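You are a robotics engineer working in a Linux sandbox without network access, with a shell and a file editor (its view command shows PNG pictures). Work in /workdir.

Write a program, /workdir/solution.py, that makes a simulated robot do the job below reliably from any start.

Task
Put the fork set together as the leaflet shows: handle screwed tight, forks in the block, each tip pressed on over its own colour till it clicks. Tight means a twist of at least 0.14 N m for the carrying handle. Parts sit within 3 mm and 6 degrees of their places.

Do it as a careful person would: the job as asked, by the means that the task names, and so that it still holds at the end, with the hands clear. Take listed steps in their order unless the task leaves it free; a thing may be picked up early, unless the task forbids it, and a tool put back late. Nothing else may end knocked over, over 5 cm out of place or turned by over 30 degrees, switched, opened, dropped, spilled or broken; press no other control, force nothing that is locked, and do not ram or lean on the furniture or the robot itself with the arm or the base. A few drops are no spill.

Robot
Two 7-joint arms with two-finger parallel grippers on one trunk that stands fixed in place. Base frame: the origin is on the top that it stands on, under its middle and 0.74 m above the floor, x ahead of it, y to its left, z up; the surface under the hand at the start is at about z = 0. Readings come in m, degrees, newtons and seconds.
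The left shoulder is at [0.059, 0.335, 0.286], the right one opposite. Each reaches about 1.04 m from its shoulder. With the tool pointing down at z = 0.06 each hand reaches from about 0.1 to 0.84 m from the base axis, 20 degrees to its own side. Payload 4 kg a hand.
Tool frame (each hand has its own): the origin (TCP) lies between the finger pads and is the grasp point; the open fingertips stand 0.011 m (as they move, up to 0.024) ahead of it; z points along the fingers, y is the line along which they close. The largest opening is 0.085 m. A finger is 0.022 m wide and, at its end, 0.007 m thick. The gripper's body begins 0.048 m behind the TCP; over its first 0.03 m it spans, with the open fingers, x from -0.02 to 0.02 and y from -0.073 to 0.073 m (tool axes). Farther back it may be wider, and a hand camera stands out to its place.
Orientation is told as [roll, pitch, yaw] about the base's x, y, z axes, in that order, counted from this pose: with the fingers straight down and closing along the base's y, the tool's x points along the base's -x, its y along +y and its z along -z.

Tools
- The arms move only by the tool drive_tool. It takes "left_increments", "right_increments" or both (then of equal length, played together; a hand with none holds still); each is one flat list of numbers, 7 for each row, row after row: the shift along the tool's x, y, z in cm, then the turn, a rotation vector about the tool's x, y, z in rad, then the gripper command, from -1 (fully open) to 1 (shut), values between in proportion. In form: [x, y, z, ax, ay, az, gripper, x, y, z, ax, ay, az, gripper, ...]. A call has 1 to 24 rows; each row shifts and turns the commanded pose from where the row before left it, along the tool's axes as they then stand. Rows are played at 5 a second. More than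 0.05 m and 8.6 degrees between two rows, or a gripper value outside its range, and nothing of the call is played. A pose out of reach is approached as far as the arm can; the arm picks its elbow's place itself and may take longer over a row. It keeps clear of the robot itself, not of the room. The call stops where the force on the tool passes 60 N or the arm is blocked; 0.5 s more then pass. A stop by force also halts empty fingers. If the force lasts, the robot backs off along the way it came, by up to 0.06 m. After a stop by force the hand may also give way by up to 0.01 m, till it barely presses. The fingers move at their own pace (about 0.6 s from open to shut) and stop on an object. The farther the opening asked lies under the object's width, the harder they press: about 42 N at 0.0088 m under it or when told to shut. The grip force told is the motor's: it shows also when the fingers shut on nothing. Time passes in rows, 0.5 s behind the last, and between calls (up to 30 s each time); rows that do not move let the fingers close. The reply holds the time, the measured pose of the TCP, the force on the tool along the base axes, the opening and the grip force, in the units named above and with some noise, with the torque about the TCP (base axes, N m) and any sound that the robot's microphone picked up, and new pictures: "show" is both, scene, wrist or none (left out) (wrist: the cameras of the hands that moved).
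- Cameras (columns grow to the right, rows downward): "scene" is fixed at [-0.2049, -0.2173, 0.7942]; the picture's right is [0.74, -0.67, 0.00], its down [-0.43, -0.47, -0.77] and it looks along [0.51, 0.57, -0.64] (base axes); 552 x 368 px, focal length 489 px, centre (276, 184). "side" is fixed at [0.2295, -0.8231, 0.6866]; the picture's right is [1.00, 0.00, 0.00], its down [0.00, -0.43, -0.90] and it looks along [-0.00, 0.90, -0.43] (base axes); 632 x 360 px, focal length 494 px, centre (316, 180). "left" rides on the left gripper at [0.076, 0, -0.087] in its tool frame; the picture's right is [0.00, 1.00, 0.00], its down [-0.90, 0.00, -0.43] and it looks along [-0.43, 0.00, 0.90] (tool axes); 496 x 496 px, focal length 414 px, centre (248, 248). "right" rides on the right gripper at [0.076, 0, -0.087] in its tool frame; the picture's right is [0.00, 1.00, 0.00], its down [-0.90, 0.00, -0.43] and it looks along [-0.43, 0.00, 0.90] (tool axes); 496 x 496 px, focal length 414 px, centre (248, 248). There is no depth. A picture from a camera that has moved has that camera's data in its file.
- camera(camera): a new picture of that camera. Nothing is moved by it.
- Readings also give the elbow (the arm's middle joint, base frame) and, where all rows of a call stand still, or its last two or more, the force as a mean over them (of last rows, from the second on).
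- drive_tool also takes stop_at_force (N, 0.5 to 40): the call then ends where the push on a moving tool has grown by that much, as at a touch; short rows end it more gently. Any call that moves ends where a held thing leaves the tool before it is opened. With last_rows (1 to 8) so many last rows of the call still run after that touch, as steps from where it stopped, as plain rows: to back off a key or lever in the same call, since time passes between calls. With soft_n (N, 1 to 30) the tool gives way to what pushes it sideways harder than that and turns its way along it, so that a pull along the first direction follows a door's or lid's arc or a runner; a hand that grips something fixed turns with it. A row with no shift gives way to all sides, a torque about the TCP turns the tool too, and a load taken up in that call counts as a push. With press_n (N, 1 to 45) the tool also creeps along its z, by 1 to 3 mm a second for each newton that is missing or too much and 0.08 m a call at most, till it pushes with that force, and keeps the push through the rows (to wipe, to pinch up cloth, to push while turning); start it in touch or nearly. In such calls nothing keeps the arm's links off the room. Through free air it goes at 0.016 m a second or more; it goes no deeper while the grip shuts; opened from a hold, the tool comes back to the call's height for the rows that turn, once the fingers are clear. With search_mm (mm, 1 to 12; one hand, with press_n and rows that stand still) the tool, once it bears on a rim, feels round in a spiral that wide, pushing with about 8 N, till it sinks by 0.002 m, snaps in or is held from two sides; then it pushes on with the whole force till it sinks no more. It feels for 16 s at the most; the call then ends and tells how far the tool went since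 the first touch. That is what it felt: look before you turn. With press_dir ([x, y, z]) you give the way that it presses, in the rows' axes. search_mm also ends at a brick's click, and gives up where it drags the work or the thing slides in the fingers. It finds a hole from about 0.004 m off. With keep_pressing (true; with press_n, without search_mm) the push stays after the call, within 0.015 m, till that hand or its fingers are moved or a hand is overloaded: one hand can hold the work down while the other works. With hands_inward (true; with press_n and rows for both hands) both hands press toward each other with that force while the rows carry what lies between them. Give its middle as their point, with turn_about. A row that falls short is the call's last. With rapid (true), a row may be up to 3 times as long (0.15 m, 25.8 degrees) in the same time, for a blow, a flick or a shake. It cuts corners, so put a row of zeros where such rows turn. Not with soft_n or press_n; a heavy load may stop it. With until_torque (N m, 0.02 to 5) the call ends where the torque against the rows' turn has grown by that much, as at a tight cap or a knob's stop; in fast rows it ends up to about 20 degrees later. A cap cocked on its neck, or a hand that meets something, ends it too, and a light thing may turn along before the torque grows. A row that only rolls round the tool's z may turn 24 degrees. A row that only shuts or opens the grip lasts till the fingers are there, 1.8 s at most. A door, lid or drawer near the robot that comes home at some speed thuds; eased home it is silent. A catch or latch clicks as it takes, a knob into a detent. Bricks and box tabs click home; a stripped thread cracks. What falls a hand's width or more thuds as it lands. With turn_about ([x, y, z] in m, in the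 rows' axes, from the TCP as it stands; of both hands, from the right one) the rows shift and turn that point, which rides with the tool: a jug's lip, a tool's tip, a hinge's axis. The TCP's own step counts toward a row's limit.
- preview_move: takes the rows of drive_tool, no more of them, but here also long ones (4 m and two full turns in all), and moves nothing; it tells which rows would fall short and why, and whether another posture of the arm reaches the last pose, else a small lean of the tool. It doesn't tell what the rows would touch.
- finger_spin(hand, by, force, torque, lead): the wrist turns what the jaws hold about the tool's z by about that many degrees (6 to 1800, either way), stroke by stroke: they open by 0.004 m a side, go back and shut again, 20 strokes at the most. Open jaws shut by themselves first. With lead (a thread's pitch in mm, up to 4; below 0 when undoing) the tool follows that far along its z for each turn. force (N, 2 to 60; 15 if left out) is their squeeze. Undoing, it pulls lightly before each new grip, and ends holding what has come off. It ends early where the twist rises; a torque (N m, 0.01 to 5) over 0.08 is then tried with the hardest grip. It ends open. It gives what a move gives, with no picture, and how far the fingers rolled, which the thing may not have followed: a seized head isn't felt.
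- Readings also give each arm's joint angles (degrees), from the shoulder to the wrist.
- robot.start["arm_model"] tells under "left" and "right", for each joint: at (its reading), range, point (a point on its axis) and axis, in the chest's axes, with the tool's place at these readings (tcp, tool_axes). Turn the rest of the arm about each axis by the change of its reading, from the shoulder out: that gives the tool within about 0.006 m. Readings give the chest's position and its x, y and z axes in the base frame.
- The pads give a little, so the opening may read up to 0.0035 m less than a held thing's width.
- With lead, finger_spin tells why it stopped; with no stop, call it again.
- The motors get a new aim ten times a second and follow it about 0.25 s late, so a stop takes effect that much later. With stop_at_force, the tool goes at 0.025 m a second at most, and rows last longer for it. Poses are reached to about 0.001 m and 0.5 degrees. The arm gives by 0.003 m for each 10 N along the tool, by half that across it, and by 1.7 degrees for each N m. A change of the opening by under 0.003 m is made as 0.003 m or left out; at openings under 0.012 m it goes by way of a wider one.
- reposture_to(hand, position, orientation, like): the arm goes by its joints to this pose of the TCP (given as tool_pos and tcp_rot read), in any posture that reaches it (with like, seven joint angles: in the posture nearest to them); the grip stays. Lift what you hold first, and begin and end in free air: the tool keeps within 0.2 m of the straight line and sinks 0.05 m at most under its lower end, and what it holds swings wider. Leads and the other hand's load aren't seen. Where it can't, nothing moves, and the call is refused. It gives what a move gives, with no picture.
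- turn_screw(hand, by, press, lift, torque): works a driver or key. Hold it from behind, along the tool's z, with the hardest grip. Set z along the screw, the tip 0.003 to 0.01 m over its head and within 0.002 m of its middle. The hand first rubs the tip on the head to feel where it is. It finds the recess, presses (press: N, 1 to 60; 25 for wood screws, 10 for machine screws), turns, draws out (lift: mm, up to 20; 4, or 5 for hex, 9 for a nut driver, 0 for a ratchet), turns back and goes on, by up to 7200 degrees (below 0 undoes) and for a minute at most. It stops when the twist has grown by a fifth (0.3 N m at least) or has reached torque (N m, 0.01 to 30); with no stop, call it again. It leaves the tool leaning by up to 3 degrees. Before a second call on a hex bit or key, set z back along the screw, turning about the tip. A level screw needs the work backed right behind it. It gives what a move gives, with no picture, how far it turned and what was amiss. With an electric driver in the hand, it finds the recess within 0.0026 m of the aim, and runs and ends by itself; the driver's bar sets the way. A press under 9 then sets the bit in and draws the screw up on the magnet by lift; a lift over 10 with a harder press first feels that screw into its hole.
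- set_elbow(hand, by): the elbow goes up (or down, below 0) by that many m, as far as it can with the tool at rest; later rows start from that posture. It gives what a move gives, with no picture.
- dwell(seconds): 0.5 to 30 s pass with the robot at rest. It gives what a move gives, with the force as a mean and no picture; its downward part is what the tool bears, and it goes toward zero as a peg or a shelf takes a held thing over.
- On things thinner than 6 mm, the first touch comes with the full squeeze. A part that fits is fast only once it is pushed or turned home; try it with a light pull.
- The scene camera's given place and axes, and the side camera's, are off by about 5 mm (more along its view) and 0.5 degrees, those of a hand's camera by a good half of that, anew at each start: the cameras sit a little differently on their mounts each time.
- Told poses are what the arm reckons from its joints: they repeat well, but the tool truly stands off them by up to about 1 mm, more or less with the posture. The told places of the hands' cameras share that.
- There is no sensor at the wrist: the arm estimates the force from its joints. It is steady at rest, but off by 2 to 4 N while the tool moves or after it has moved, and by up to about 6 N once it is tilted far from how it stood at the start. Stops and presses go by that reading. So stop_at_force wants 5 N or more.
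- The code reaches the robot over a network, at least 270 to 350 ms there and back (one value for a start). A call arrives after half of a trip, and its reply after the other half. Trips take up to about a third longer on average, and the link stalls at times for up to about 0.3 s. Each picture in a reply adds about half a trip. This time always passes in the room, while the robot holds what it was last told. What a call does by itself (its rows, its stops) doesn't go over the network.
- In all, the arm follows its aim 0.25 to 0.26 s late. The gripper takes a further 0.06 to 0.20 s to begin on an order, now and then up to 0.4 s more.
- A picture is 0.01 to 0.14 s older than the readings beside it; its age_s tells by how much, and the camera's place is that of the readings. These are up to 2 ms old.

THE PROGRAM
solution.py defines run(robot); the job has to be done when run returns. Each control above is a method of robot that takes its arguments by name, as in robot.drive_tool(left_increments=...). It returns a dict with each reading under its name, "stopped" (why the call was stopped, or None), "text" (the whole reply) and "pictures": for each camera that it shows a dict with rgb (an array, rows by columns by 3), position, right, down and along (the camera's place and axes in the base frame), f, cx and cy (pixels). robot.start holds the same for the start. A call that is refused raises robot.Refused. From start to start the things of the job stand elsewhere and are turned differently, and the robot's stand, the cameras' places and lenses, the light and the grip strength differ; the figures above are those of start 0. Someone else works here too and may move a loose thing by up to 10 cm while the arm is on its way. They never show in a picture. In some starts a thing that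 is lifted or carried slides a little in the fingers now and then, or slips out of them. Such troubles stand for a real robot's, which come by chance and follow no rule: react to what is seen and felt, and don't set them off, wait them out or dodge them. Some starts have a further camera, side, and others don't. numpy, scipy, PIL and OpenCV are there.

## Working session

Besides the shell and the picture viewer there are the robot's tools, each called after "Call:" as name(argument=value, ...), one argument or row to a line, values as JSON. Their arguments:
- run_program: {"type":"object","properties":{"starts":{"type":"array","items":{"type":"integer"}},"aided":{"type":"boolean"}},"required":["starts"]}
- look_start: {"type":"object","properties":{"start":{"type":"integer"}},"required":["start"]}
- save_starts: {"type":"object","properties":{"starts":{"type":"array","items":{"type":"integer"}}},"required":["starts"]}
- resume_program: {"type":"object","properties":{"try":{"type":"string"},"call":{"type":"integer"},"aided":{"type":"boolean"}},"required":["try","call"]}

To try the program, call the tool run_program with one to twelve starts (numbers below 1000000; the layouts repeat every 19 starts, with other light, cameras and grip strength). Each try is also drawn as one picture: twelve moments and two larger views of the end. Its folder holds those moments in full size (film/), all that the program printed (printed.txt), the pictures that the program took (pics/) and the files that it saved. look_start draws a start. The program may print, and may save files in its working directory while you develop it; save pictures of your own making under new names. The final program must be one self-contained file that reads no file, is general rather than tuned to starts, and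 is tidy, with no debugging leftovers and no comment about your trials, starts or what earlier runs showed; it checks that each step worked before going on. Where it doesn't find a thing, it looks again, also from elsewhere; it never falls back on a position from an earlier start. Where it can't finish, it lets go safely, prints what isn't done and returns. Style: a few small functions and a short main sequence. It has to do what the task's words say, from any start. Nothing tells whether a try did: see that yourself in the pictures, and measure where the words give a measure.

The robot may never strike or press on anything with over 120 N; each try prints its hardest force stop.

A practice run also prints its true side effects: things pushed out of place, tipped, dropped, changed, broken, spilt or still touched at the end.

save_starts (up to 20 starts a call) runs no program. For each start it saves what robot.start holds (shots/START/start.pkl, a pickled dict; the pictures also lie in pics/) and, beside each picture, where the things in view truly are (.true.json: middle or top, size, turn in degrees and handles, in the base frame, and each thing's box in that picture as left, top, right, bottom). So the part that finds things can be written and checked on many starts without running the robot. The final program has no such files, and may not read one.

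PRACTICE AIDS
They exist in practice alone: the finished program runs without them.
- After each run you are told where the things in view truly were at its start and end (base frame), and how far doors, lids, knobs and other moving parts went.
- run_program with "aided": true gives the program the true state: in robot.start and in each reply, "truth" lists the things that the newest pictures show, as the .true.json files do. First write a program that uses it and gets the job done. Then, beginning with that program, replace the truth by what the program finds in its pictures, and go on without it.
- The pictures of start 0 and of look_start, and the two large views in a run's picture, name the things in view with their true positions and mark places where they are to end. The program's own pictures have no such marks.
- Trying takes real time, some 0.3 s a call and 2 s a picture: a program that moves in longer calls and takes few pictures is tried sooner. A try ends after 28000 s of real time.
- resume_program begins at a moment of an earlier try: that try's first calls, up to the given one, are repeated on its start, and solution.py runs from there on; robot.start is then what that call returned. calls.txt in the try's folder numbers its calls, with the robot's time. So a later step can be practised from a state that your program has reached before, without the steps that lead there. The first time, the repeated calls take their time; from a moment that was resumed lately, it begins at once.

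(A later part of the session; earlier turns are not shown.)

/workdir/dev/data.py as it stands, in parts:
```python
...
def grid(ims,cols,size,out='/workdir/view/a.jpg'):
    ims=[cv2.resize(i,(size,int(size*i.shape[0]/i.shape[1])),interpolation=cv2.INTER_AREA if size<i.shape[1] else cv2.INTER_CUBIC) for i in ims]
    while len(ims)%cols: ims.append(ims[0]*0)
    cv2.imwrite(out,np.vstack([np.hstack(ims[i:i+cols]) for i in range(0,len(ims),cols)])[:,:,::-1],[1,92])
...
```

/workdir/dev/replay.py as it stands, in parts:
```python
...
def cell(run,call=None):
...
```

Call:
run_program(
  starts=[140,141,142,143,144,145,146,149,151,154,156,170],
  aided=true,
)

```text
start 140: the program ran to its end; ended at 1261 s after 498 calls; force stops 0; side effects: none; picture: runs/024_start140/film.png
truly, at the start (base frame, m): dipping fork middle [0.297, 0.782, 0.03], turned -104.0 degrees; dipping fork middle [0.287, 0.742, 0.03], turned -104.0 degrees; dipping fork middle [0.278, 0.702, 0.03], turned -104.0 degrees; dipping fork middle [0.268, 0.663, 0.03], turned -104.0 degrees; dipping fork middle [0.258, 0.623, 0.03], turned -104.0 degrees; dipping fork middle [0.248, 0.583, 0.03], turned -104.0 degrees; carrying handle middle [0.286, 0.312, 0.016], turned 66.0 degrees; red fork tip middle [0.47, 0.1, 0.009], turned 155.0 degrees; yellow fork tip middle [0.259, 0.49, 0.009], turned -74.0 degrees; green fork tip middle [0.395, 0.081, 0.009], turned 14.0 degrees; blue fork tip middle [0.201, 0.206, 0.009], turned -63.0 degrees; white fork tip middle [0.143, 0.349, 0.009], turned 143.0 degrees; purple fork tip middle [0.211, 0.418, 0.009], turned -84.0 degrees; small peeled clove middle [0.361, -0.008, 0.02], turned -93.0 degrees; small shallot middle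 [0.421, -0.008, 0.02], turned -115.0 degrees; spring onion chunk middle [0.301, -0.008, 0.02], turned -69.0 degrees
truly, at the end (base frame, m): dipping fork middle [0.406, 0.204, 0.133], turned -38.0 degrees; dipping fork middle [0.407, 0.242, 0.133], turned -38.0 degrees; dipping fork middle [0.407, 0.28, 0.133], turned -13.0 degrees; dipping fork middle [0.406, 0.466, 0.133], turned -157.0 degrees; dipping fork middle [0.406, 0.428, 0.133], turned -162.0 degrees; dipping fork middle [0.407, 0.39, 0.133], turned -140.0 degrees; carrying handle middle [0.406, 0.335, 0.205], turned -52.0 degrees; red fork tip middle [0.406, 0.466, 0.244], turned -145.0 degrees; yellow fork tip middle [0.406, 0.428, 0.244], turned -165.0 degrees; green fork tip middle [0.407, 0.39, 0.244], turned 102.0 degrees; blue fork tip middle [0.407, 0.28, 0.244], turned -167.0 degrees; white fork tip middle [0.407, 0.242, 0.244], turned 92.0 degrees; purple fork tip middle [0.406, 0.204, 0.244], turned -113.0 degrees; green infuser basket middle [0.286, -0.545, 0.028], turned -90.0 degrees; yellow infuser basket middle [0.378, -0.545, 0.028], turned -90.0 degrees; notched rest middle [0.292, 0.678, 0.016], turned -104.0 degrees

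start 141: the program ran to its end; ended at 1172 s after 441 calls; force stops 0; side effects: none; picture: runs/024_start141/film.png
truly, at the start (base frame, m): dipping fork middle [0.366, 0.748, 0.03], turned -91.0 degrees; dipping fork middle [0.365, 0.707, 0.03], turned -91.0 degrees; dipping fork middle [0.365, 0.666, 0.03], turned -91.0 degrees; dipping fork middle [0.364, 0.625, 0.03], turned -91.0 degrees; dipping fork middle [0.363, 0.584, 0.03], turned -91.0 degrees; dipping fork middle [0.363, 0.543, 0.03], turned -91.0 degrees; carrying handle middle [0.277, 0.282, 0.016], turned 50.0 degrees; red fork tip middle [0.191, 0.414, 0.009], turned 175.0 degrees; yellow fork tip middle [0.182, 0.3, 0.009], turned -149.0 degrees; green fork tip middle [0.165, 0.145, 0.009], turned -50.0 degrees; blue fork tip middle [0.388, 0.084, 0.009], turned -19.0 degrees; white fork tip middle [0.258, 0.156, 0.009], turned 58.0 degrees; purple fork tip middle [0.303, 0.157, 0.009], turned -104.0 degrees; small peeled clove middle [0.361, -0.008, 0.02], turned -93.0 degrees; small shallot middle [0.421, -0.008, 0.02], turned -115.0 degrees; carrot chunk middle [0.361, -0.068, 0.02], turned -91.0 degrees
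truly, at the end (base frame, m): dipping fork middle [0.407, 0.204, 0.133], turned -45.0 degrees; dipping fork middle [0.406, 0.242, 0.133], turned -42.0 degrees; dipping fork middle [0.407, 0.28, 0.133], turned -22.0 degrees; dipping fork middle [0.407, 0.466, 0.133], turned -147.0 degrees; dipping fork middle [0.406, 0.428, 0.133], turned -168.0 degrees; dipping fork middle [0.407, 0.39, 0.133], turned -169.0 degrees; carrying handle middle [0.406, 0.335, 0.205], turned -64.0 degrees; red fork tip middle [0.407, 0.466, 0.244], turned 75.0 degrees; yellow fork tip middle [0.406, 0.428, 0.244], turned 180.0 degrees; green fork tip middle [0.407, 0.39, 0.244], turned -62.0 degrees; blue fork tip middle [0.407, 0.28, 0.244], turned 19.0 degrees; white fork tip middle [0.406, 0.242, 0.244], turned 38.0 degrees; purple fork tip middle [0.407, 0.204, 0.244], turned -122.0 degrees; green infuser basket middle [0.286, -0.545, 0.028], turned -90.0 degrees; yellow infuser basket middle [0.378, -0.545, 0.028], turned -90.0 degrees; fork block middle [0.4, 0.335, 0.081], turned -90.0 degrees

start 142: the program ran to its end; ended at 972 s after 348 calls; force stops 0; side effects: none; picture: runs/024_start142/film.png
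truly, at the start (base frame, m): dipping fork middle [0.394, 0.392, 0.03], turned -94.0 degrees; dipping fork middle [0.391, 0.351, 0.03], turned -94.0 degrees; dipping fork middle [0.388, 0.31, 0.03], turned -94.0 degrees; dipping fork middle [0.386, 0.269, 0.03], turned -94.0 degrees; dipping fork middle [0.383, 0.228, 0.03], turned -94.0 degrees; dipping fork middle [0.38, 0.187, 0.03], turned -94.0 degrees; carrying handle middle [0.269, 0.084, 0.016], turned -125.0 degrees; red fork tip middle [0.51, -0.265, 0.009], turned 61.0 degrees; yellow fork tip middle [0.193, -0.202, 0.009], turned -56.0 degrees; green fork tip middle [0.235, -0.24, 0.009], turned -83.0 degrees; blue fork tip middle [0.425, -0.323, 0.009], turned 55.0 degrees; white fork tip middle [0.388, -0.26, 0.009], turned -96.0 degrees; purple fork tip middle [0.184, 0.2, 0.009], turned 173.0 degrees; fork block middle [0.4, -0.065, 0.081], turned -90.0 degrees; notched rest middle [0.406, 0.288, 0.016], turned -94.0 degrees; leaflet middle [0.63, 0.214, 0.133], turned -89.0 degrees
truly, at the end (base frame, m): dipping fork middle [0.407, -0.196, 0.133], turned -107.0 degrees; dipping fork middle [0.406, -0.158, 0.133], turned -107.0 degrees; dipping fork middle [0.406, -0.12, 0.133], turned -73.0 degrees; dipping fork middle [0.406, 0.066, 0.133], turned 142.0 degrees; dipping fork middle [0.406, 0.028, 0.133], turned 154.0 degrees; dipping fork middle [0.406, -0.01, 0.133], turned 150.0 degrees; carrying handle middle [0.406, -0.065, 0.205], turned 65.0 degrees; red fork tip middle [0.406, 0.066, 0.244], turned 110.0 degrees; yellow fork tip middle [0.406, 0.028, 0.244], turned -24.0 degrees; green fork tip middle [0.406, -0.01, 0.244], turned -63.0 degrees; blue fork tip middle [0.406, -0.12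, 0.244], turned 65.0 degrees; white fork tip middle [0.406, -0.158, 0.244], turned -96.0 degrees; purple fork tip middle [0.407, -0.196, 0.244], turned 86.0 degrees; lemongrass chunk middle [0.301, -0.528, 0.019], turned -80.0 degrees; lime chunk middle [0.361, -0.528, 0.021], turned -82.0 degrees; mushroom cap middle [0.301, -0.468, 0.02], turned -78.0 degrees

start 143: the program ran to its end; ended at 1195 s after 434 calls; force stops 0; side effects: none; picture: runs/024_start143/film.png
truly, at the start (base frame, m): dipping fork middle [0.355, 0.359, 0.03], turned -92.0 degrees; dipping fork middle [0.354, 0.318, 0.03], turned -92.0 degrees; dipping fork middle [0.352, 0.277, 0.03], turned -92.0 degrees; dipping fork middle [0.351, 0.236, 0.03], turned -92.0 degrees; dipping fork middle [0.349, 0.195, 0.03], turned -92.0 degrees; dipping fork middle [0.348, 0.154, 0.03], turned -92.0 degrees; carrying handle middle [0.269, -0.294, 0.016], turned -77.0 degrees; red fork tip middle [0.275, 0.033, 0.009], turned -164.0 degrees; yellow fork tip middle [0.22, -0.048, 0.009], turned -9.0 degrees; green fork tip middle [0.342, -0.276, 0.009], turned 11.0 degrees; blue fork tip middle [0.489, 0.091, 0.009], turned 68.0 degrees; white fork tip middle [0.269, -0.04, 0.009], turned -26.0 degrees; purple fork tip middle [0.287, -0.091, 0.009], turned 1.0 degrees; fork block middle [0.4, -0.065, 0.081], turned -90.0 degrees; notched rest middle [0.371, 0.256, 0.016], turned -92.0 degrees; leaflet middle [0.635, 0.22, 0.133], turned -90.0 degrees
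truly, at the end (base frame, m): dipping fork middle [0.406, -0.196, 0.133], turned -97.0 degrees; dipping fork middle [0.405, -0.158, 0.133], turned -98.0 degrees; dipping fork middle [0.406, -0.12, 0.133], turned -72.0 degrees; dipping fork middle [0.406, 0.066, 0.133], turned 143.0 degrees; dipping fork middle [0.406, 0.027, 0.133], turned 153.0 degrees; dipping fork middle [0.406, -0.01, 0.133], turned 150.0 degrees; carrying handle middle [0.406, -0.065, 0.205], turned 176.0 degrees; red fork tip middle [0.406, 0.066, 0.244], turned -115.0 degrees; yellow fork tip middle [0.406, 0.027, 0.244], turned 71.0 degrees; green fork tip middle [0.406, -0.01, 0.244], turned 50.0 degrees; blue fork tip middle [0.406, -0.12, 0.244], turned 27.0 degrees; white fork tip middle [0.405, -0.158, 0.244], turned 85.0 degrees; purple fork tip middle [0.406, -0.196, 0.244], turned -82.0 degrees; lemongrass chunk middle [0.301, -0.528, 0.019], turned -80.0 degrees; lime chunk middle [0.361, -0.528, 0.021], turned -82.0 degrees; mushroom cap middle [0.301, -0.468, 0.02], turned -78.0 degrees

start 144: the program ran to its end; ended at 832 s after 399 calls; force stops 0; side effects: none; picture: runs/024_start144/film.png
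truly, at the start (base frame, m): dipping fork middle [0.32, 0.649, 0.03], turned -83.0 degrees; dipping fork middle [0.325, 0.608, 0.03], turned -83.0 degrees; dipping fork middle [0.329, 0.567, 0.03], turned -83.0 degrees; dipping fork middle [0.334, 0.526, 0.03], turned -83.0 degrees; dipping fork middle [0.339, 0.486, 0.03], turned -83.0 degrees; dipping fork middle [0.343, 0.445, 0.03], turned -83.0 degrees; carrying handle middle [0.317, -0.009, 0.016], turned 67.0 degrees; red fork tip middle [0.143, 0.238, 0.009], turned 107.0 degrees; green fork tip middle [0.129, -0.005, 0.009], turned 142.0 degrees; blue fork tip middle [0.255, 0.314, 0.009], turned -94.0 degrees; white fork tip middle [0.195, 0.206, 0.009], turned -124.0 degrees; purple fork tip middle [0.254, 0.132, 0.009], turned 126.0 degrees; small shallot middle [0.371, -0.108, 0.02], turned -115.0 degrees; fork block middle [0.35, 0.235, 0.081], turned -90.0 degrees; bouillon cube middle [0.431, -0.108, 0.02], turned -108.0 degrees; small peeled clove middle [0.311, -0.108, 0.02], turned -93.0 degrees
truly, at the end (base frame, m): dipping fork middle [0.32, 0.649, 0.03], turned -83.0 degrees; dipping fork middle [0.325, 0.608, 0.03], turned -83.0 degrees; dipping fork middle [0.329, 0.567, 0.03], turned -83.0 degrees; dipping fork middle [0.334, 0.526, 0.03], turned -83.0 degrees; dipping fork middle [0.339, 0.486, 0.03], turned -83.0 degrees; dipping fork middle [0.343, 0.445, 0.03], turned -83.0 degrees; carrying handle middle [0.152, -0.008, 0.016], turned 140.0 degrees; red fork tip middle [0.143, 0.238, 0.009], turned 107.0 degrees; green fork tip middle [0.129, -0.005, 0.009], turned 142.0 degrees; blue fork tip middle [0.255, 0.314, 0.009], turned -94.0 degrees; white fork tip middle [0.195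, 0.206, 0.009], turned -124.0 degrees; purple fork tip middle [0.254, 0.132, 0.009], turned 126.0 degrees; yellow infuser basket middle [0.328, -0.645, 0.028], turned -90.0 degrees; green infuser basket middle [0.236, -0.645, 0.028], turned -90.0 degrees; notched rest middle [0.351, 0.549, 0.016], turned -83.0 degrees; marble holder middle [0.311, -0.44, 0.015], turned -90.0 degrees

start 145: the program ran to its end; ended at 2560 s after 1105 calls; force stops 0; side effects: none; picture: runs/024_start145/film.png
truly, at the start (base frame, m): dipping fork middle [0.261, 0.372, 0.03], turned -71.0 degrees; dipping fork middle [0.274, 0.334, 0.03], turned -71.0 degrees; dipping fork middle [0.287, 0.295, 0.03], turned -71.0 degrees; dipping fork middle [0.301, 0.256, 0.03], turned -71.0 degrees; dipping fork middle [0.314, 0.217, 0.03], turned -71.0 degrees; dipping fork middle [0.327, 0.179, 0.03], turned -71.0 degrees; carrying handle middle [0.269, -0.077, 0.016], turned -121.0 degrees; red fork tip middle [0.549, -0.244, 0.009], turned -17.0 degrees; yellow fork tip middle [0.529, -0.117, 0.009], turned -167.0 degrees; green fork tip middle [0.254, 0.057, 0.009], turned -167.0 degrees; blue fork tip middle [0.158, -0.159, 0.009], turned -149.0 degrees; white fork tip middle [0.199, 0.027, 0.009], turned 15.0 degrees; purple fork tip middle [0.219, -0.191, 0.009], turned -53.0 degrees; fork block middle [0.4, -0.065, 0.081], turned -90.0 degrees; notched rest middle [0.312, 0.282, 0.016], turned -71.0 degrees
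truly, at the end (base frame, m): dipping fork middle [0.521, -0.161, 0.133], turned -109.0 degrees; dipping fork middle [0.511, -0.123, 0.133], turned -9.0 degrees; dipping fork middle [0.5, -0.087, 0.133], turned -81.0 degrees; dipping fork middle [0.451, 0.092, 0.133], turned -95.0 degrees; dipping fork middle [0.461, 0.055, 0.133], turned 137.0 degrees; dipping fork middle [0.471, 0.018, 0.133], turned 153.0 degrees; carrying handle middle [0.486, -0.034, 0.205], turned 79.0 degrees; red fork tip middle [0.451, 0.092, 0.244], turned -88.0 degrees; yellow fork tip middle [0.568, -0.107, 0.009], turned 65.0 degrees; green fork tip middle [0.254, 0.057, 0.009], turned -167.0 degrees; blue fork tip middle [0.158, -0.159, 0.009], turned -149.0 degrees; white fork tip middle [0.199, 0.027, 0.009], turned 15.0 degrees; purple fork tip middle [0.219, -0.191, 0.009], turned -53.0 degrees; lemongrass chunk middle [0.298, -0.535, 0.019], turned -81.0 degrees; lime chunk middle [0.359, -0.536, 0.021], turned -83.0 degrees; mushroom cap middle [0.299, -0.475, 0.02], turned -79.0 degrees

start 146: the program ran to its end; ended at 949 s after 325 calls; force stops 0; side effects: none; picture: runs/024_start146/film.png
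truly, at the start (base frame, m): dipping fork middle [0.333, 0.353, 0.03], turned -88.0 degrees; dipping fork middle [0.335, 0.312, 0.03], turned -88.0 degrees; dipping fork middle [0.336, 0.271, 0.03], turned -88.0 degrees; dipping fork middle [0.338, 0.23, 0.03], turned -88.0 degrees; dipping fork middle [0.339, 0.189, 0.03], turned -88.0 degrees; dipping fork middle [0.341, 0.148, 0.03], turned -88.0 degrees; carrying handle middle [0.341, -0.287, 0.016], turned 176.0 degrees; red fork tip middle [0.165, -0.101, 0.009], turned -132.0 degrees; yellow fork tip middle [0.495, 0.114, 0.009], turned 16.0 degrees; green fork tip middle [0.275, -0.211, 0.009], turned 124.0 degrees; blue fork tip middle [0.288, -0.037, 0.009], turned -142.0 degrees; white fork tip middle [0.207, -0.015, 0.009], turned 19.0 degrees; purple fork tip middle [0.219, -0.113, 0.009], turned 111.0 degrees; fork block middle [0.4, -0.065, 0.081], turned -90.0 degrees; notched rest middle [0.356, 0.251, 0.016], turned -88.0 degrees; small shallot middle [0.421, -0.408, 0.02], turned -115.0 degrees
truly, at the end (base frame, m): dipping fork middle [0.407, -0.196, 0.133], turned -96.0 degrees; dipping fork middle [0.406, -0.158, 0.133], turned -98.0 degrees; dipping fork middle [0.406, -0.12, 0.133], turned -87.0 degrees; dipping fork middle [0.406, 0.066, 0.133], turned 143.0 degrees; dipping fork middle [0.406, 0.028, 0.133], turned 142.0 degrees; dipping fork middle [0.406, -0.01, 0.133], turned -131.0 degrees; carrying handle middle [0.406, -0.065, 0.205], turned 62.0 degrees; red fork tip middle [0.406, 0.066, 0.244], turned -94.0 degrees; yellow fork tip middle [0.406, 0.028, 0.244], turned -6.0 degrees; green fork tip middle [0.406, -0.01, 0.244], turned 146.0 degrees; blue fork tip middle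 [0.406, -0.12, 0.244], turned -133.0 degrees; white fork tip middle [0.406, -0.158, 0.245], turned 137.0 degrees; purple fork tip middle [0.407, -0.196, 0.244], turned -137.0 degrees; lemongrass chunk middle [0.301, -0.528, 0.019], turned -80.0 degrees; lime chunk middle [0.361, -0.528, 0.021], turned -82.0 degrees; mushroom cap middle [0.301, -0.468, 0.02], turned -78.0 degrees

start 149: the program ran to its end; ended at 1020 s after 343 calls; force stops 0; side effects: none; picture: runs/024_start149/film.png
truly, at the start (base frame, m): dipping fork middle [0.279, 0.391, 0.03], turned -84.0 degrees; dipping fork middle [0.284, 0.35, 0.03], turned -84.0 degrees; dipping fork middle [0.288, 0.31, 0.03], turned -84.0 degrees; dipping fork middle [0.293, 0.269, 0.03], turned -84.0 degrees; dipping fork middle [0.297, 0.228, 0.03], turned -84.0 degrees; dipping fork middle [0.302, 0.187, 0.03], turned -84.0 degrees; carrying handle middle [0.197, -0.245, 0.016], turned 86.0 degrees; red fork tip middle [0.425, -0.043, 0.009], turned -121.0 degrees; yellow fork tip middle [0.088, 0.064, 0.009], turned 160.0 degrees; green fork tip middle [0.221, -0.118, 0.009], turned -16.0 degrees; blue fork tip middle [0.188, 0.089, 0.009], turned -136.0 degrees; white fork tip middle [0.381, -0.347, 0.009], turned -81.0 degrees; purple fork tip middle [0.083, -0.063, 0.009], turned 42.0 degrees; fork block middle [0.3, -0.065, 0.081], turned -90.0 degrees; leaflet middle [0.535, 0.22, 0.133], turned -90.0 degrees; notched rest middle [0.31, 0.291, 0.016], turned -84.0 degrees
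truly, at the end (base frame, m): dipping fork middle [0.306, -0.196, 0.133], turned -129.0 degrees; dipping fork middle [0.306, -0.158, 0.133], turned -27.0 degrees; dipping fork middle [0.306, -0.12, 0.133], turned 12.0 degrees; dipping fork middle [0.306, 0.066, 0.133], turned 134.0 degrees; dipping fork middle [0.306, 0.028, 0.133], turned 134.0 degrees; dipping fork middle [0.306, -0.01, 0.133], turned 139.0 degrees; yellow fork tip middle [0.306, 0.028, 0.244], turned 171.0 degrees; green fork tip middle [0.306, -0.01, 0.244], turned 14.0 degrees; blue fork tip middle [0.306, -0.12, 0.244], turned -174.0 degrees; white fork tip middle [0.306, -0.158, 0.244], turned -29.0 degrees; purple fork tip middle [0.306, -0.196, 0.244], turned -179.0 degrees; leaflet middle [0.535, 0.22, 0.133], turned -90.0 degrees; lime chunk middle [0.261, -0.528, 0.021], turned -82.0 degrees; red cherry pepper middle [0.321, -0.528, 0.021], turned -67.0 degrees; lemongrass chunk middle [0.201, -0.528, 0.019], turned -80.0 degrees; carrot chunk middle [0.261, -0.468, 0.02], turned -91.0 degrees

start 151: the program ran to its end; ended at 1586 s after 642 calls; force stops 0; side effects: none; picture: runs/024_start151/film.png
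truly, at the start (base frame, m): dipping fork middle [0.278, 0.665, 0.03], turned -82.0 degrees; dipping fork middle [0.284, 0.625, 0.03], turned -82.0 degrees; dipping fork middle [0.29, 0.584, 0.03], turned -82.0 degrees; dipping fork middle [0.296, 0.544, 0.03], turned -82.0 degrees; dipping fork middle [0.302, 0.503, 0.03], turned -82.0 degrees; dipping fork middle [0.307, 0.463, 0.03], turned -82.0 degrees; carrying handle middle [0.158, 0.188, 0.016], turned -71.0 degrees; red fork tip middle [0.188, 0.011, 0.009], turned 92.0 degrees; yellow fork tip middle [0.035, 0.228, 0.009], turned 66.0 degrees; green fork tip middle [0.177, 0.346, 0.009], turned 144.0 degrees; blue fork tip middle [0.08, 0.157, 0.009], turned 12.0 degrees; white fork tip middle [0.126, 0.082, 0.009], turned -7.0 degrees; purple fork tip middle [0.168, 0.52, 0.009], turned -72.0 degrees; bouillon cube middle [0.381, -0.108, 0.02], turned -108.0 degrees; small shallot middle [0.321, -0.108, 0.02], turned -115.0 degrees; fork block middle [0.3, 0.235, 0.081], turned -90.0 degrees
truly, at the end (base frame, m): dipping fork middle [0.306, 0.104, 0.133], turned -68.0 degrees; dipping fork middle [0.306, 0.142, 0.133], turned -65.0 degrees; dipping fork middle [0.307, 0.18, 0.133], turned -48.0 degrees; dipping fork middle [0.307, 0.366, 0.133], turned -142.0 degrees; dipping fork middle [0.306, 0.327, 0.133], turned -175.0 degrees; dipping fork middle [0.306, 0.289, 0.133], turned -169.0 degrees; carrying handle middle [0.306, 0.235, 0.205], turned -58.0 degrees; red fork tip middle [0.307, 0.366, 0.244], turned 152.0 degrees; yellow fork tip middle [0.306, 0.328, 0.244], turned 27.0 degrees; green fork tip middle [0.306, 0.289, 0.244], turned 93.0 degrees; blue fork tip middle [0.26, 0.245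, 0.02], turned 168.0 degrees; white fork tip middle [0.126, 0.082, 0.009], turned -7.0 degrees; purple fork tip middle [0.168, 0.52, 0.009], turned -72.0 degrees; yellow infuser basket middle [0.278, -0.645, 0.028], turned -90.0 degrees; notched rest middle [0.312, 0.568, 0.016], turned -82.0 degrees; red infuser basket middle [0.37, -0.645, 0.028], turned -90.0 degrees

start 154: the program ran to its end; ended at 1230 s after 475 calls; force stops 0; side effects: none; picture: runs/024_start154/film.png
truly, at the start (base frame, m): dipping fork middle [0.269, 0.721, 0.03], turned -85.0 degrees; dipping fork middle [0.273, 0.681, 0.03], turned -85.0 degrees; dipping fork middle [0.276, 0.64, 0.03], turned -85.0 degrees; dipping fork middle [0.28, 0.599, 0.03], turned -85.0 degrees; dipping fork middle [0.284, 0.558, 0.03], turned -85.0 degrees; dipping fork middle [0.288, 0.517, 0.03], turned -85.0 degrees; carrying handle middle [0.476, 0.169, 0.016], turned 12.0 degrees; red fork tip middle [0.311, 0.054, 0.009], turned -1.0 degrees; yellow fork tip middle [0.433, 0.448, 0.009], turned 109.0 degrees; green fork tip middle [0.482, 0.295, 0.009], turned 82.0 degrees; blue fork tip middle [0.141, 0.415, 0.009], turned 5.0 degrees; white fork tip middle [0.431, 0.389, 0.009], turned -157.0 degrees; purple fork tip middle [0.223, 0.102, 0.009], turned 79.0 degrees; bouillon cube middle [0.431, -0.058, 0.02], turned -108.0 degrees; small shallot middle [0.371, -0.058, 0.02], turned -115.0 degrees; bouillon cube middle [0.431, -0.118, 0.02], turned -106.0 degrees
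truly, at the end (base frame, m): dipping fork middle [0.356, 0.154, 0.133], turned -61.0 degrees; dipping fork middle [0.356, 0.192, 0.133], turned -34.0 degrees; dipping fork middle [0.357, 0.23, 0.133], turned -14.0 degrees; dipping fork middle [0.356, 0.416, 0.133], turned -144.0 degrees; dipping fork middle [0.357, 0.378, 0.133], turned -157.0 degrees; dipping fork middle [0.356, 0.34, 0.133], turned 178.0 degrees; carrying handle middle [0.356, 0.285, 0.205], turned -44.0 degrees; red fork tip middle [0.356, 0.416, 0.244], turned 51.0 degrees; yellow fork tip middle [0.357, 0.378, 0.244], turned 111.0 degrees; green fork tip middle [0.356, 0.34, 0.244], turned 70.0 degrees; blue fork tip middle [0.357, 0.23, 0.244], turned -71.0 degrees; white fork tip middle [0.356, 0.192, 0.244], turned -148.0 degrees; purple fork tip middle [0.356, 0.154, 0.244], turned 71.0 degrees; yellow infuser basket middle [0.328, -0.595, 0.028], turned -90.0 degrees; green infuser basket middle [0.236, -0.595, 0.028], turned -90.0 degrees; notched rest middle [0.298, 0.621, 0.016], turned -85.0 degrees

start 156: the program ran to its end; ended at 975 s after 345 calls; force stops 0; side effects: none; picture: runs/024_start156/film.png
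truly, at the start (base frame, m): dipping fork middle [0.339, 0.463, 0.03], turned -83.0 degrees; dipping fork middle [0.344, 0.422, 0.03], turned -83.0 degrees; dipping fork middle [0.349, 0.381, 0.03], turned -83.0 degrees; dipping fork middle [0.354, 0.341, 0.03], turned -83.0 degrees; dipping fork middle [0.358, 0.3, 0.03], turned -83.0 degrees; dipping fork middle [0.363, 0.259, 0.03], turned -83.0 degrees; carrying handle middle [0.218, -0.001, 0.016], turned 162.0 degrees; red fork tip middle [0.251, -0.189, 0.009], turned -161.0 degrees; yellow fork tip middle [0.222, -0.132, 0.009], turned 2.0 degrees; green fork tip middle [0.449, -0.166, 0.009], turned -165.0 degrees; blue fork tip middle [0.317, 0.075, 0.009], turned 160.0 degrees; white fork tip middle [0.289, 0.195, 0.009], turned -31.0 degrees; purple fork tip middle [0.303, 0.016, 0.009], turned 99.0 degrees; leaflet middle [0.61, 0.265, 0.133], turned -85.0 degrees; fork block middle [0.4, 0.035, 0.081], turned -90.0 degrees; notched rest middle [0.371, 0.363, 0.016], turned -83.0 degrees
truly, at the end (base frame, m): dipping fork middle [0.407, -0.096, 0.133], turned -97.0 degrees; dipping fork middle [0.406, -0.058, 0.133], turned -78.0 degrees; dipping fork middle [0.406, -0.02, 0.133], turned -56.0 degrees; dipping fork middle [0.406, 0.166, 0.133], turned -117.0 degrees; dipping fork middle [0.406, 0.128, 0.133], turned 154.0 degrees; dipping fork middle [0.407, 0.09, 0.133], turned 160.0 degrees; carrying handle middle [0.406, 0.035, 0.205], turned -154.0 degrees; red fork tip middle [0.406, 0.166, 0.244], turned -112.0 degrees; yellow fork tip middle [0.406, 0.128, 0.244], turned 24.0 degrees; green fork tip middle [0.407, 0.09, 0.244], turned 173.0 degrees; blue fork tip middle [0.406, -0.02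, 0.244], turned 138.0 degrees; white fork tip middle [0.406, -0.058, 0.244], turned -72.0 degrees; purple fork tip middle [0.407, -0.096, 0.244], turned 79.0 degrees; notched rest middle [0.371, 0.363, 0.016], turned -83.0 degrees; lemongrass chunk middle [0.301, -0.428, 0.019], turned -80.0 degrees; marble holder middle [0.361, -0.64, 0.015], turned -90.0 degrees

start 170: the program ran to its end; ended at 985 s after 344 calls; force stops 0; side effects: none; picture: runs/024_start170/film.png
truly, at the start (base frame, m): dipping fork middle [0.278, 0.665, 0.03], turned -82.0 degrees; dipping fork middle [0.284, 0.625, 0.03], turned -82.0 degrees; dipping fork middle [0.29, 0.584, 0.03], turned -82.0 degrees; dipping fork middle [0.296, 0.544, 0.03], turned -82.0 degrees; dipping fork middle [0.302, 0.503, 0.03], turned -82.0 degrees; dipping fork middle [0.307, 0.463, 0.03], turned -82.0 degrees; carrying handle middle [0.158, 0.188, 0.016], turned -71.0 degrees; red fork tip middle [0.188, 0.011, 0.009], turned 92.0 degrees; yellow fork tip middle [0.035, 0.228, 0.009], turned 66.0 degrees; green fork tip middle [0.177, 0.346, 0.009], turned 144.0 degrees; blue fork tip middle [0.08, 0.157, 0.009], turned 12.0 degrees; white fork tip middle [0.126, 0.082, 0.009], turned -7.0 degrees; purple fork tip middle [0.168, 0.52, 0.009], turned -72.0 degrees; leaflet middle [0.534, 0.469, 0.133], turned -90.0 degrees; fork block middle [0.3, 0.235, 0.081], turned -90.0 degrees; bouillon cube middle [0.381, -0.108, 0.02], turned -108.0 degrees
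truly, at the end (base frame, m): dipping fork middle [0.306, 0.104, 0.133], turned -70.0 degrees; dipping fork middle [0.306, 0.142, 0.133], turned -60.0 degrees; dipping fork middle [0.306, 0.18, 0.133], turned -47.0 degrees; dipping fork middle [0.306, 0.365, 0.133], turned -144.0 degrees; dipping fork middle [0.306, 0.328, 0.133], turned -169.0 degrees; dipping fork middle [0.307, 0.29, 0.133], turned -168.0 degrees; carrying handle middle [0.306, 0.235, 0.205], turned -57.0 degrees; red fork tip middle [0.306, 0.365, 0.244], turned 154.0 degrees; yellow fork tip middle [0.306, 0.328, 0.244], turned 16.0 degrees; green fork tip middle [0.307, 0.29, 0.244], turned 123.0 degrees; blue fork tip middle [0.306, 0.18, 0.244], turned -17.0 degrees; white fork tip middle [0.306, 0.142, 0.244], turned -27.0 degrees; purple fork tip middle [0.306, 0.104, 0.244], turned -61.0 degrees; yellow infuser basket middle [0.278, -0.645, 0.028], turned -90.0 degrees; notched rest middle [0.312, 0.566, 0.016], turned -82.0 degrees; red infuser basket middle [0.37, -0.645, 0.028], turned -90.0 degrees
```

```bash
cd /workdir; python dev/odd.py 024
```

```text
== 024_start140
[111 t=368] fetched fork left lean -70 roll 0 gap 0.0131
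 insert 127.6
 insert 127.1
 insert 126.6
 insert 125.8
 insert 127.2
[147 t=443] fetched fork left lean 60 roll 0 gap 0.0131
 insert 125.3
 insert 125.4
 insert 124.9
 insert 124.2
 insert 125.2
Mishap: the blue tip is not in the hand as it should be.
[415 t=1060] EXAMINE blue tip [0.148 0.138 0.009] -> blue tip [0.148 0.138 0.008] tilt 0 err [-0.4 0. -0.7] tilt 0
[456 t=1161] fetched white tip right lean -22 roll 0 gap 0.0167
 [463] REFUSED reposture_to it found no way there; nothing moved
The fork set is put together.
cpu 102 MB 379 calls 498 pics 54
== 024_start141
 [86 t=180.7] bring/pick_up/go/follow STOP stopped in row 3 (right hand): the held thing left the tool HEARD None
Mishap: the handle has left the hand.
[186 t=387] EXAMINE handle [0.252 0.266 0.016] -> handle [0.259 0.271 0.016] tilt 90 err [-1. -0.9 0. ] tilt 90
[316 t=861] fetched fork left lean -70 roll 0 gap 0.0132
 insert 127.5
The fork set is put together.
cpu 103 MB 375 calls 442 pics 54
== 024_start142
[145 t=463] fetched fork left lean 70 roll 0 gap 0.0132
 [147] REFUSED reposture_to it found no way there; nothing moved
The fork set is put together.
cpu 116 MB 236 calls 348 pics 31
== 024_start143
Mishap: the red tip is not in the hand as it should be.
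[323 t=913] EXAMINE red tip [ 0.22 -0.003 0.009] -> red tip [ 0.221 -0.003 0.009] tilt 0 err [-0.1 0.1 -0.1] tilt 0
The fork set is put together.
cpu 154 MB 378 calls 435 pics 54
== 024_start144
[84 t=177] fetched handle left lean -80 roll 0 gap 0.0096
 [85 t=179.1] bring/insert/travel/follow STOP stopped in row 8 (left hand): the held thing left the tool HEARD None
Mishap: the handle has left the hand.
[187 t=387] EXAMINE handle [ 0.152 -0.01 0.016] -> handle [ 0.151 -0.009 0.016] tilt 90 err [-1. -0.6 0. ] tilt 90
Mishap: the handle can't be gripped where it lies.
[289 t=601] EXAMINE handle [ 0.151 -0.01 0.016] -> handle [ 0.151 -0.008 0.016] tilt 90 err [-0.9 -0.3 0. ] tilt 90
Mishap: the handle can't be gripped where it lies.
[392 t=816] EXAMINE handle [ 0.15 -0.011 0.016] -> handle [ 0.151 -0.009 0.016] tilt 90 err [-1. -0.6 0. ] tilt 90
Mishap: the handle can't be gripped where it lies.
Not done: the handle, the fork at the green dot, the fork at the yellow dot, the fork at the red dot, the fork at the blue dot, the fork at the white dot, the fork at the
cpu 36 MB 491 calls 400 pics 85
== 024_start145
[101 t=353] hover fork [0.325 0.177 0.03 ] tilt 90 err [-2.1 -2.3 0. ] tilt 90 like 0.30 ag 0.52 moved 2.5
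[126 t=416] fetched fork left lean 60 roll 0 gap 0.0132
 insert 126.7
[148 t=475] fetched fork left lean 60 roll 0 gap 0.0132
 [150] REFUSED reposture_to it found no way there; nothing moved
[170 t=538] fetched fork left lean 60 roll 0 gap 0.0132
 [180 t=581.1] bring/pick_up/reach_for/travel/follow STOP stopped in row 23 (left hand): the arm was blocked (upper arm on something outside) HEARD None
 [186 t=591.1] bring/pick_up/feel/follow STOP stopped in row 2 (left hand): the arm was blocked (upper arm on something outside) HEARD None
Mishap: something is in the way of the fingers at the fork.
[279 t=788] EXAMINE fork [0.313 0.213 0.03 ] -> None
[295 t=827] EXAMINE fork [0.332 0.353 0.03 ] -> fork [0.273 0.334 0.03 ] tilt 90 err [-0.5 -0.4 0. ] tilt 90
[305 t=857] fetched fork right lean 80 roll -30 gap 0.0136
 insert -7.6
Mishap: the fork does not stand in its hole.
[409 t=1082] EXAMINE fork [ 0.409 -0.235 0.03 ] -> fork [ 0.395 -0.188 0.007] tilt 90 err [ 0.3 0.2 -0.2] tilt 90
[418 t=1103] fetched fork right lean 60 roll 0 gap 0.0132
 [421] REFUSED reposture_to it found no way there; nothing moved
[428 t=1139] NOWAY right reach_for/travel/choose
[428 t=1139] NOWAY right pick_up/reach_for/travel
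Mishap: something is in the way of the fingers at the fork.
[529 t=1351] EXAMINE fork [0.663 0.222 0.03 ] -> None
[550 t=1397] EXAMINE fork [0.315 0.392 0.03 ] -> fork [0.258 0.371 0.03 ] tilt 90 err [-0.4 0. 0. ] tilt 90
[558 t=1419] fetched fork left lean 80 roll -10 gap 0.0132
Mishap: no loose red tip has been seen.
[669 t=1664] EXAMINE red tip [ 0.592 -0.228 0.009] -> red tip [ 0.592 -0.228 0.006] tilt 180 err [ 0.5 -1.3 -2.8] tilt 0
[672 t=1675] hover red tip [ 0.593 -0.227 0.006] tilt 180 err [ 0.6 0.2 -2.8] tilt 0 like 1.00 ag 0.74 moved 1.5
[676 t=1682] fetched red tip right lean 150 roll 0 gap 0.0168
Mishap: the red tip has to be laid down and gripped anew.
 [680] REFUSED reposture_to it found no way there; nothing moved
 [682] REFUSED reposture_to it found no way there; nothing moved
 lay_down 1.5
[780 t=1913] EXAMINE red tip [ 0.588 -0.197 0.009] -> red tip [ 0.589 -0.197 0.008] tilt 90 err [-0.6 -0.4 -0. ] tilt 90
[789 t=1940] fetched red tip right lean -75 roll 0 gap 0.0164
Mishap: no loose yellow tip has been seen.
[897 t=2159] EXAMINE yellow tip [0.668 0.359 0.009] -> yellow tip [0.618 0.358 0.047] tilt 180 err [ 49.7 464.5 38.1] tilt 0
Mishap: the yellow tip can't be gripped where it lies.
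[990 t=2340] EXAMINE yellow tip [0.668 0.359 0.009] -> None
[1004 t=2367] EXAMINE yellow tip [0.668 0.358 0.009] -> yellow tip [0.618 0.357 0.043] tilt 180 err [ 50.1 464.3 33.8] tilt 0
Mishap: the yellow tip can't be gripped where it lies.
[1096 t=2548] EXAMINE yellow tip [0.668 0.359 0.009] -> yellow tip [0.618 0.358 0.046] tilt 180 err [ 49.8 464.7 36.9] tilt 0
Mishap: the yellow tip can't be gripped where it lies.
Not done: the yellow tip, the green tip, the blue tip, the white tip, the purple tip.
cpu 175 MB 505 calls 1102 pics 218
== 024_start146
The fork set is put together.
cpu 130 MB 234 calls 326 pics 31
== 024_start149
[188 t=618] fetched fork right lean -90 roll 30 gap 0.0133
 [192] DEVIATES bring/insert/travel/follow elbow 41 tcp 1.2 [-10. 34. -21. 128. 56. 110. 10.] [-20. 33. -8. 128. 56. 104. 13.]
[200 t=654] NOWAY right reach_for/travel/choose
[200 t=654] NOWAY right pick_up/reach_for/travel
[284 t=884] hover blue tip [0.188 0.091 0.009] tilt 0 err [0.1 2.2 0. ] tilt 0 like 1.00 ag 0.83 moved 1.3
The fork set is put together.
cpu 126 MB 234 calls 344 pics 31
== 024_start151
[194 t=591] fetched fork left lean -70 roll 0 gap 0.0133
 insert 127.3
 insert 128.1
[319 t=900] fetched blue tip right lean 0 roll 0 gap 0.0164
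 [320 t=902.9] bring/insert/travel/follow STOP stopped in row 13 (right hand): the held thing left the tool HEARD thud
Mishap: the blue tip has left the hand.
[401 t=1055] block right False False
[426 t=1124] EXAMINE blue tip [0.259 0.244 0.009] -> blue tip [0.259 0.246 0.02 ] tilt 90 err [-0.6 0.7 -0.5] tilt 90
Mishap: the blue tip can't be gripped where it lies.
[507 t=1282] block right False False
[530 t=1338] EXAMINE blue tip [0.259 0.244 0.009] -> blue tip [0.259 0.245 0.019] tilt 90 err [-0.6 0.4 -0.7] tilt 90
Mishap: the blue tip can't be gripped where it lies.
[609 t=1496] block right False False
 [626] DEVIATES search/examine/close_ups/look/shoot/travel/follow elbow 33 tcp 1.7 [ 55. 51. 20. 125. -38. 77. 167.] [ 61. 50. 12. 126. -35. 73. 162.]
[633 t=1561] EXAMINE blue tip [0.259 0.244 0.009] -> blue tip [0.26 0.245 0.02 ] tilt 90 err [-0.4 0.5 -0.4] tilt 90
Mishap: the blue tip can't be gripped where it lies.
Not done: the blue tip, the white tip, the purple tip.
cpu 111 MB 496 calls 643 pics 95
== 024_start154
[128 t=416] fetched fork left lean 60 roll 0 gap 0.0132
 insert 124.7
 insert 124.3
 insert 124.0
 insert 123.0
 insert 124.1
 insert -4.1
[198 t=592] fetched fork left lean -70 roll 0 gap 0.0132
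 [201] DEVIATES bring/insert/travel/follow elbow 49 tcp 0.2 [-40. 30. -48. 112. 57. 116. 23.] [-51. 25. -31. 112. 55. 108. 29.]
[211 t=638] hover fork [0.263 0.721 0.03 ] tilt 90 err [-5.9 0.9 0. ] tilt 90 like 0.35 ag 0.59 moved 5.5
[215 t=645] fetched fork left lean 60 roll -30 gap 0.0132
 insert -4.8
Mishap: the blue tip is not in the hand as it should be.
[401 t=1051] EXAMINE blue tip [0.132 0.346 0.009] -> blue tip [0.131 0.346 0.009] tilt 0 err [-0.6 -0.2 -0.3] tilt 0
The fork set is put together.
cpu 109 MB 378 calls 476 pics 54
== 024_start156
[129 t=409] fetched fork left lean 70 roll 0 gap 0.0132
 [131] REFUSED reposture_to it found no way there; nothing moved
The fork set is put together.
cpu 119 MB 234 calls 345 pics 31
== 024_start170
The fork set is put together.
cpu 92 MB 233 calls 345 pics 31
```

```bash
cd /workdir; grep "block " runs/024_start145/dbg.txt; grep -A3 "fetched white" runs/024_start146/dbg.txt | cut -c1-150; cat > /tmp/a.py <<'E'
import sys,re; sys.path[:0]=['/workdir/dev']
import sol as S, data, replay, numpy as np
c,V,L=replay.cell('024_start145',178)
print('edges',c.edges,'block',c.block[:3,3],'shoulder',c.arms[0].shoulder)
def show(l,h):
    r=l[3]
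    if 'left_tool_pos' in r: print(l[0],l[1][:5],l[4][-28:],np.array(r[h+'_joint angles']).round(),np.array(r[h+'_elbow']),np.array(r[h+'_tool_pos']),r[h+'_wrist_force'],re.findall(r'.*leant.*',r['text']))
for l in L[176:189]: show(l,'left')
last=None
for l in L:
    for t in l[3].get('truth') or []:
        if t['name']=='fork block' and l[1]=='camera' and (last is None or np.linalg.norm(np.array(t['centre'])-last)>.002): last=np.array(t['centre']); print(l[0],last,t.get('yaw'))
E
python /tmp/a.py
```

```text
[60 t=110] block right True [ 0.4064 -0.0652  0.15  ]
[74 t=141] block left True [ 0.4052 -0.0655  0.15  ]
[258 t=733] block left True [ 0.4052 -0.0655  0.15  ]
[258 t=733] block right True [ 0.4062 -0.0653  0.15  ]
[390 t=1034] block left True [ 0.4851 -0.0349  0.15  ]
[390 t=1034] block right True [ 0.4859 -0.0347  0.15  ]
[509 t=1302] block left True [ 0.4852 -0.0351  0.15  ]
[509 t=1302] block right True [ 0.486  -0.0348  0.15  ]
[649 t=1614] block left True [ 0.485 -0.035  0.15 ]
[649 t=1614] block right True [ 0.4859 -0.0346  0.15  ]
[758 t=1861] block left True [ 0.4852 -0.035   0.15  ]
[758 t=1861] block right True [ 0.486  -0.0347  0.15  ]
[876 t=2116] block left True [ 0.4851 -0.0351  0.15  ]
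[876 t=2116] block right True [ 0.486  -0.0344  0.15  ]
[969 t=2298] block left True [ 0.485  -0.0349  0.15  ]
[969 t=2298] block right True [ 0.4859 -0.0347  0.15  ]
[1076 t=2507] block left True [ 0.4851 -0.0351  0.15  ]
[1076 t=2507] block right True [ 0.4859 -0.0346  0.15  ]
[294 t=871] fetched white tip left lean -15 roll 0 gap 0.0163
    insert 0.2
  [301 t=889.9] install/press_home/touch/feel/follow STOP stopped in row 5 (left hand): the force on the tool changed by as much as was asked; the com
[305 t=896] touch white tip 0.1
edges [0.728 0.469] block [ 0.405 -0.065  0.15 ] shoulder [0.063 0.334 0.286]
177 drive ted/touch/over/travel/follow [ 42.  39. -24.  54.  15.  89. -21.] [0.258 0.158 0.615] [ 0.405 -0.121  0.302] [-0.8, -0.1, 1.0] []
178 drive eck_seated/touch/feel/follow [ 42.  40. -23.  60.  15.  83. -22.] [0.263 0.158 0.612] [ 0.405 -0.121  0.267] [-1.4, -1.1, 1.8] []
179 drive check_seated/touch/go/follow [ 42.  39. -23.  54.  14.  89. -21.] [0.258 0.158 0.615] [ 0.406 -0.12   0.302] [1.1, -1.3, 1.5] []
180 drive k_up/reach_for/travel/follow [ -6.  32.  -2. 113.  -4.  55. -11.] [0.278 0.36  0.645] [0.358 0.33  0.096] [0.0, -0.6, 1.6] ['the left upper arm leant on something, up to 46 N']
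181 drive k_up/reach_for/travel/follow [-10.  32.  -1. 112.  -4.  56.  -7.] [0.28  0.374 0.642] [0.36  0.362 0.096] [1.1, -2.3, -0.4] []
182 drive install/bring/pick_up/snap [-10.  32.  -1. 112.  -4.  56.  -7.] [0.279 0.374 0.642] [0.361 0.362 0.096] [1.1, -2.3, -0.3] []
184 drive tall/bring/pick_up/go/follow [-10.  35.  -1. 116.  -4.  50.  -7.] [0.295 0.376 0.632] [0.351 0.36  0.069] [-0.5, -0.7, 2.8] ['the left upper arm leant on something, up to 34 N']
185 drive tall/bring/pick_up/go/follow [-10.  35.  -1. 116.  -4.  49.  -7.] [0.295 0.376 0.632] [0.35  0.359 0.067] [0.6, -0.8, 1.8] ['the left upper arm leant on something, up to 22 N']
186 drive ll/bring/pick_up/feel/follow [ -6.  35.   4. 117.  -8.  48.  -3.] [0.3   0.361 0.63 ] [0.349 0.357 0.062] [0.5, -0.3, 0.9] ['the left upper arm leant on something, up to 65 N']
187 drive tall/bring/pick_up/go/follow [ -6.  34.   5. 115.  -7.  52.  -3.] [0.291 0.36  0.636] [0.353 0.361 0.078] [0.3, 0.3, 0.5] []
188 drive ear_hands/park/travel/follow [-0. -0.  1. 90. -0. 90.  1.] [0.059 0.335 0.707] [0.373 0.335 0.395] [-0.2, -0.9, 1.6] []
189 drive install/clear_hands/jaws [-0. -0.  1. 90. -0. 90.  1.] [0.059 0.335 0.707] [0.373 0.335 0.395] [-0.2, -0.9, 1.6] []
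30 [ 0.4   -0.065  0.081] -90.0
302 [ 0.48  -0.036  0.081] -74.0
```

```bash
cd /workdir; cat > /tmp/a.py <<'E'
import sys,re; sys.path[:0]=['/workdir/dev']
import sol as S, data, replay, numpy as np, cv2
c,V,L=replay.cell('024_start145',178)
def show(l):
    r=l[3]; h='right' if 'right_increments' in l[2] or l[2].get('hand')=='right' else 'left'
    if 'left_tool_pos' in r: print(l[0],h[0],l[1][:5],l[4][-22:],np.array(r[h+'_joint angles']).round(),np.array(r[h+'_tool_pos']),r[h+'_wrist_force'],re.findall(r'.*leant.*',r['text']))
    else: print(l[0],'pic',[(t['name'][:3],t['centre'][:2]) for t in r['truth'] if t['name'] in('fork block','carrying handle','red fork tip','yellow fork tip')])
for l in L[260:304]:
    if 'snap' not in l[4] or l[1]=='camera': show(l)
last=None
for l in L:
    for t in l[3].get('truth') or []:
        if t['name']=='lime chunk' and l[1]=='camera' and t['centre'][1]<-.5 and (last is None or np.linalg.norm(np.array(t['centre'])-last)>.002): last=np.array(t['centre']); print(l[0],last,t.get('yaw'))
sv=[v for v in V if 'survey' in v.stack]
ims=[]
for v in sv[2:6]:
    im=v.rgb.copy(); ims.append(v.rgb); 
for v in sv[2:6]:
    im=v.rgb.copy(); im[v.masks['table']]=(0,255,0); ims.append(im)
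data.grid(ims,4,300)
E
python /tmp/a.py
```

```text
261 l drive tall/touch/feel/follow [54. 43. -1. 53.  0. 84.  5.] [ 0.405 -0.159  0.255] [-1.7, -1.6, 0.8] []
262 l drive nstall/touch/go/follow [54. 42. -1. 45.  0. 92.  5.] [ 0.405 -0.158  0.302] [-1.7, -1.3, 0.2] []
263 l drive nstall/touch/go/follow [54. 42. -1. 45.  0. 93.  5.] [ 0.405 -0.159  0.302] [-1.1, 0.5, 0.3] []
264 l drive oot/park/travel/follow [18. -1. 18. 91.  0. 90.  0.] [0.371 0.334 0.397] [-0.1, -1.3, 1.0] []
265 r drive ok/shoot/travel/follow [ 29.  -3. -16.  82.   4.  68.  83.] [ 0.391 -0.028  0.502] [-1.1, -0.2, -0.8] []
266 r repos shoot/travel/reposture [55.  4.  5. 85. 12. 58. 80.] [0.434 0.025 0.456] [-1.4, -0.7, -1.2] []
267 r drive ok/shoot/travel/follow [75. 29. -0. 88. 12. 51. 71.] [0.246 0.192 0.213] [-0.5, -0.6, -0.7] []
269 pic [('car', [0.406, -0.065]), ('red', [0.549, -0.244]), ('yel', [0.529, -0.117]), ('for', [0.4, -0.065])]
270 r drive ok/shoot/travel/follow [ 48.  45.  10.  63. -34.  77.  23.] [0.392 0.18  0.207] [0.2, -0.9, 2.6] []
272 pic [('car', [0.406, -0.065]), ('red', [0.549, -0.244]), ('yel', [0.529, -0.117]), ('for', [0.4, -0.065])]
273 r drive ok/shoot/travel/follow [ 48.  45.  10.  63. -34.  77.  23.] [0.392 0.18  0.207] [0.2, -0.9, 2.7] []
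274 r repos shoot/travel/reposture [  67.   25.    1.   95.    6.   45. -132.] [0.295 0.146 0.214] [0.0, -0.1, 0.2] []
275 r drive ok/shoot/travel/follow [  67.   25.    1.   94.    5.   46. -132.] [0.294 0.146 0.215] [-0.2, -0.1, 0.4] []
277 pic [('car', [0.406, -0.065]), ('red', [0.549, -0.244]), ('yel', [0.529, -0.117]), ('for', [0.4, -0.065])]
278 r drive ok/shoot/travel/follow [ 92.  31.  -7. 108.  68.  49. -84.] [0.199 0.18  0.187] [-0.5, 1.1, -1.5] []
280 pic [('car', [0.406, -0.065]), ('red', [0.549, -0.244]), ('yel', [0.529, -0.117]), ('for', [0.4, -0.065])]
281 r drive oot/park/travel/follow [ 90.  24. -10. 103.  60.  55. -71.] [0.198 0.18  0.257] [-1.0, 0.9, -0.1] []
282 r repos /park/travel/reposture [-34.  -0.  12.  90.   0.  90. -45.] [ 0.283 -0.553  0.395] [-0.6, 0.0, 0.8] []
283 r drive oot/park/travel/follow [-34.  -0.  12.  90.  -0.  90. -44.] [ 0.282 -0.553  0.396] [-1.6, -1.2, 1.1] []
284 l drive ok/shoot/travel/follow [ 11.  16.  19. 107.  -4.  67.  10.] [0.39  0.356 0.214] [0.3, -0.7, 2.1] []
286 pic [('car', [0.451, -0.22]), ('red', [0.549, -0.244]), ('yel', [0.548, -0.13])]
287 l drive ok/shoot/travel/follow [ 11.  16.  -7. 110.  11.  68.  94.] [0.355 0.289 0.211] [0.2, 0.4, 0.7] []
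289 pic [('car', [0.451, -0.22]), ('red', [0.549, -0.244]), ('yel', [0.548, -0.13])]
290 l drive ok/shoot/travel/follow [ 21.  13. -21. 122.  26.  67. 133.] [0.304 0.271 0.203] [0.6, -1.0, 1.8] []
292 pic [('car', [0.451, -0.22]), ('red', [0.549, -0.244]), ('yel', [0.548, -0.13])]
293 l drive ok/shoot/travel/follow [ 17.   2.  -1. 113.  14.  74.   4.] [0.325 0.316 0.277] [0.4, -0.4, 1.6] []
294 l drive ok/shoot/travel/follow [  5.   1.   6. 123.   6.  56. -93.] [0.329 0.362 0.223] [-0.2, -1.8, 2.7] []
296 pic [('car', [0.451, -0.22]), ('red', [0.549, -0.244]), ('yel', [0.548, -0.13])]
297 l drive for/park/travel/follow [  5.  -0.   6.  91.   0.  90. -89.] [0.374 0.334 0.395] [0.2, -1.8, 0.2] []
298 r drive each_for/travel/follow [-34.  -0.  12.  90.  -0.  90. -44.] [ 0.282 -0.553  0.396] [-1.5, -1.2, 1.3] []
299 r repos h_for/travel/reposture [ 50.  57.  -2.  55. -33.  65. -16.] [0.364 0.298 0.14 ] [1.7, -1.0, 2.0] []
300 r drive each_for/travel/follow [ 52.  60.  -2.  55. -33.  60. -16.] [0.349 0.318 0.098] [1.0, -0.5, 2.4] []
302 pic [('car', [0.486, -0.034]), ('red', [0.592, -0.227]), ('yel', [0.568, -0.107]), ('for', [0.48, -0.036])]
303 r drive ring/pick_up/go/follow [ 54.  63.  -2.  54. -33.  58. -16.] [0.34  0.331 0.071] [1.5, 0.0, 2.1] []
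304 r drive ng/pick_up/feel/follow [ 55.  66.  -3.  52. -34.  57. -16.] [0.33  0.343 0.046] [1.1, -0.8, 2.2] []
386 [ 0.359 -0.536  0.021] -83.0
```

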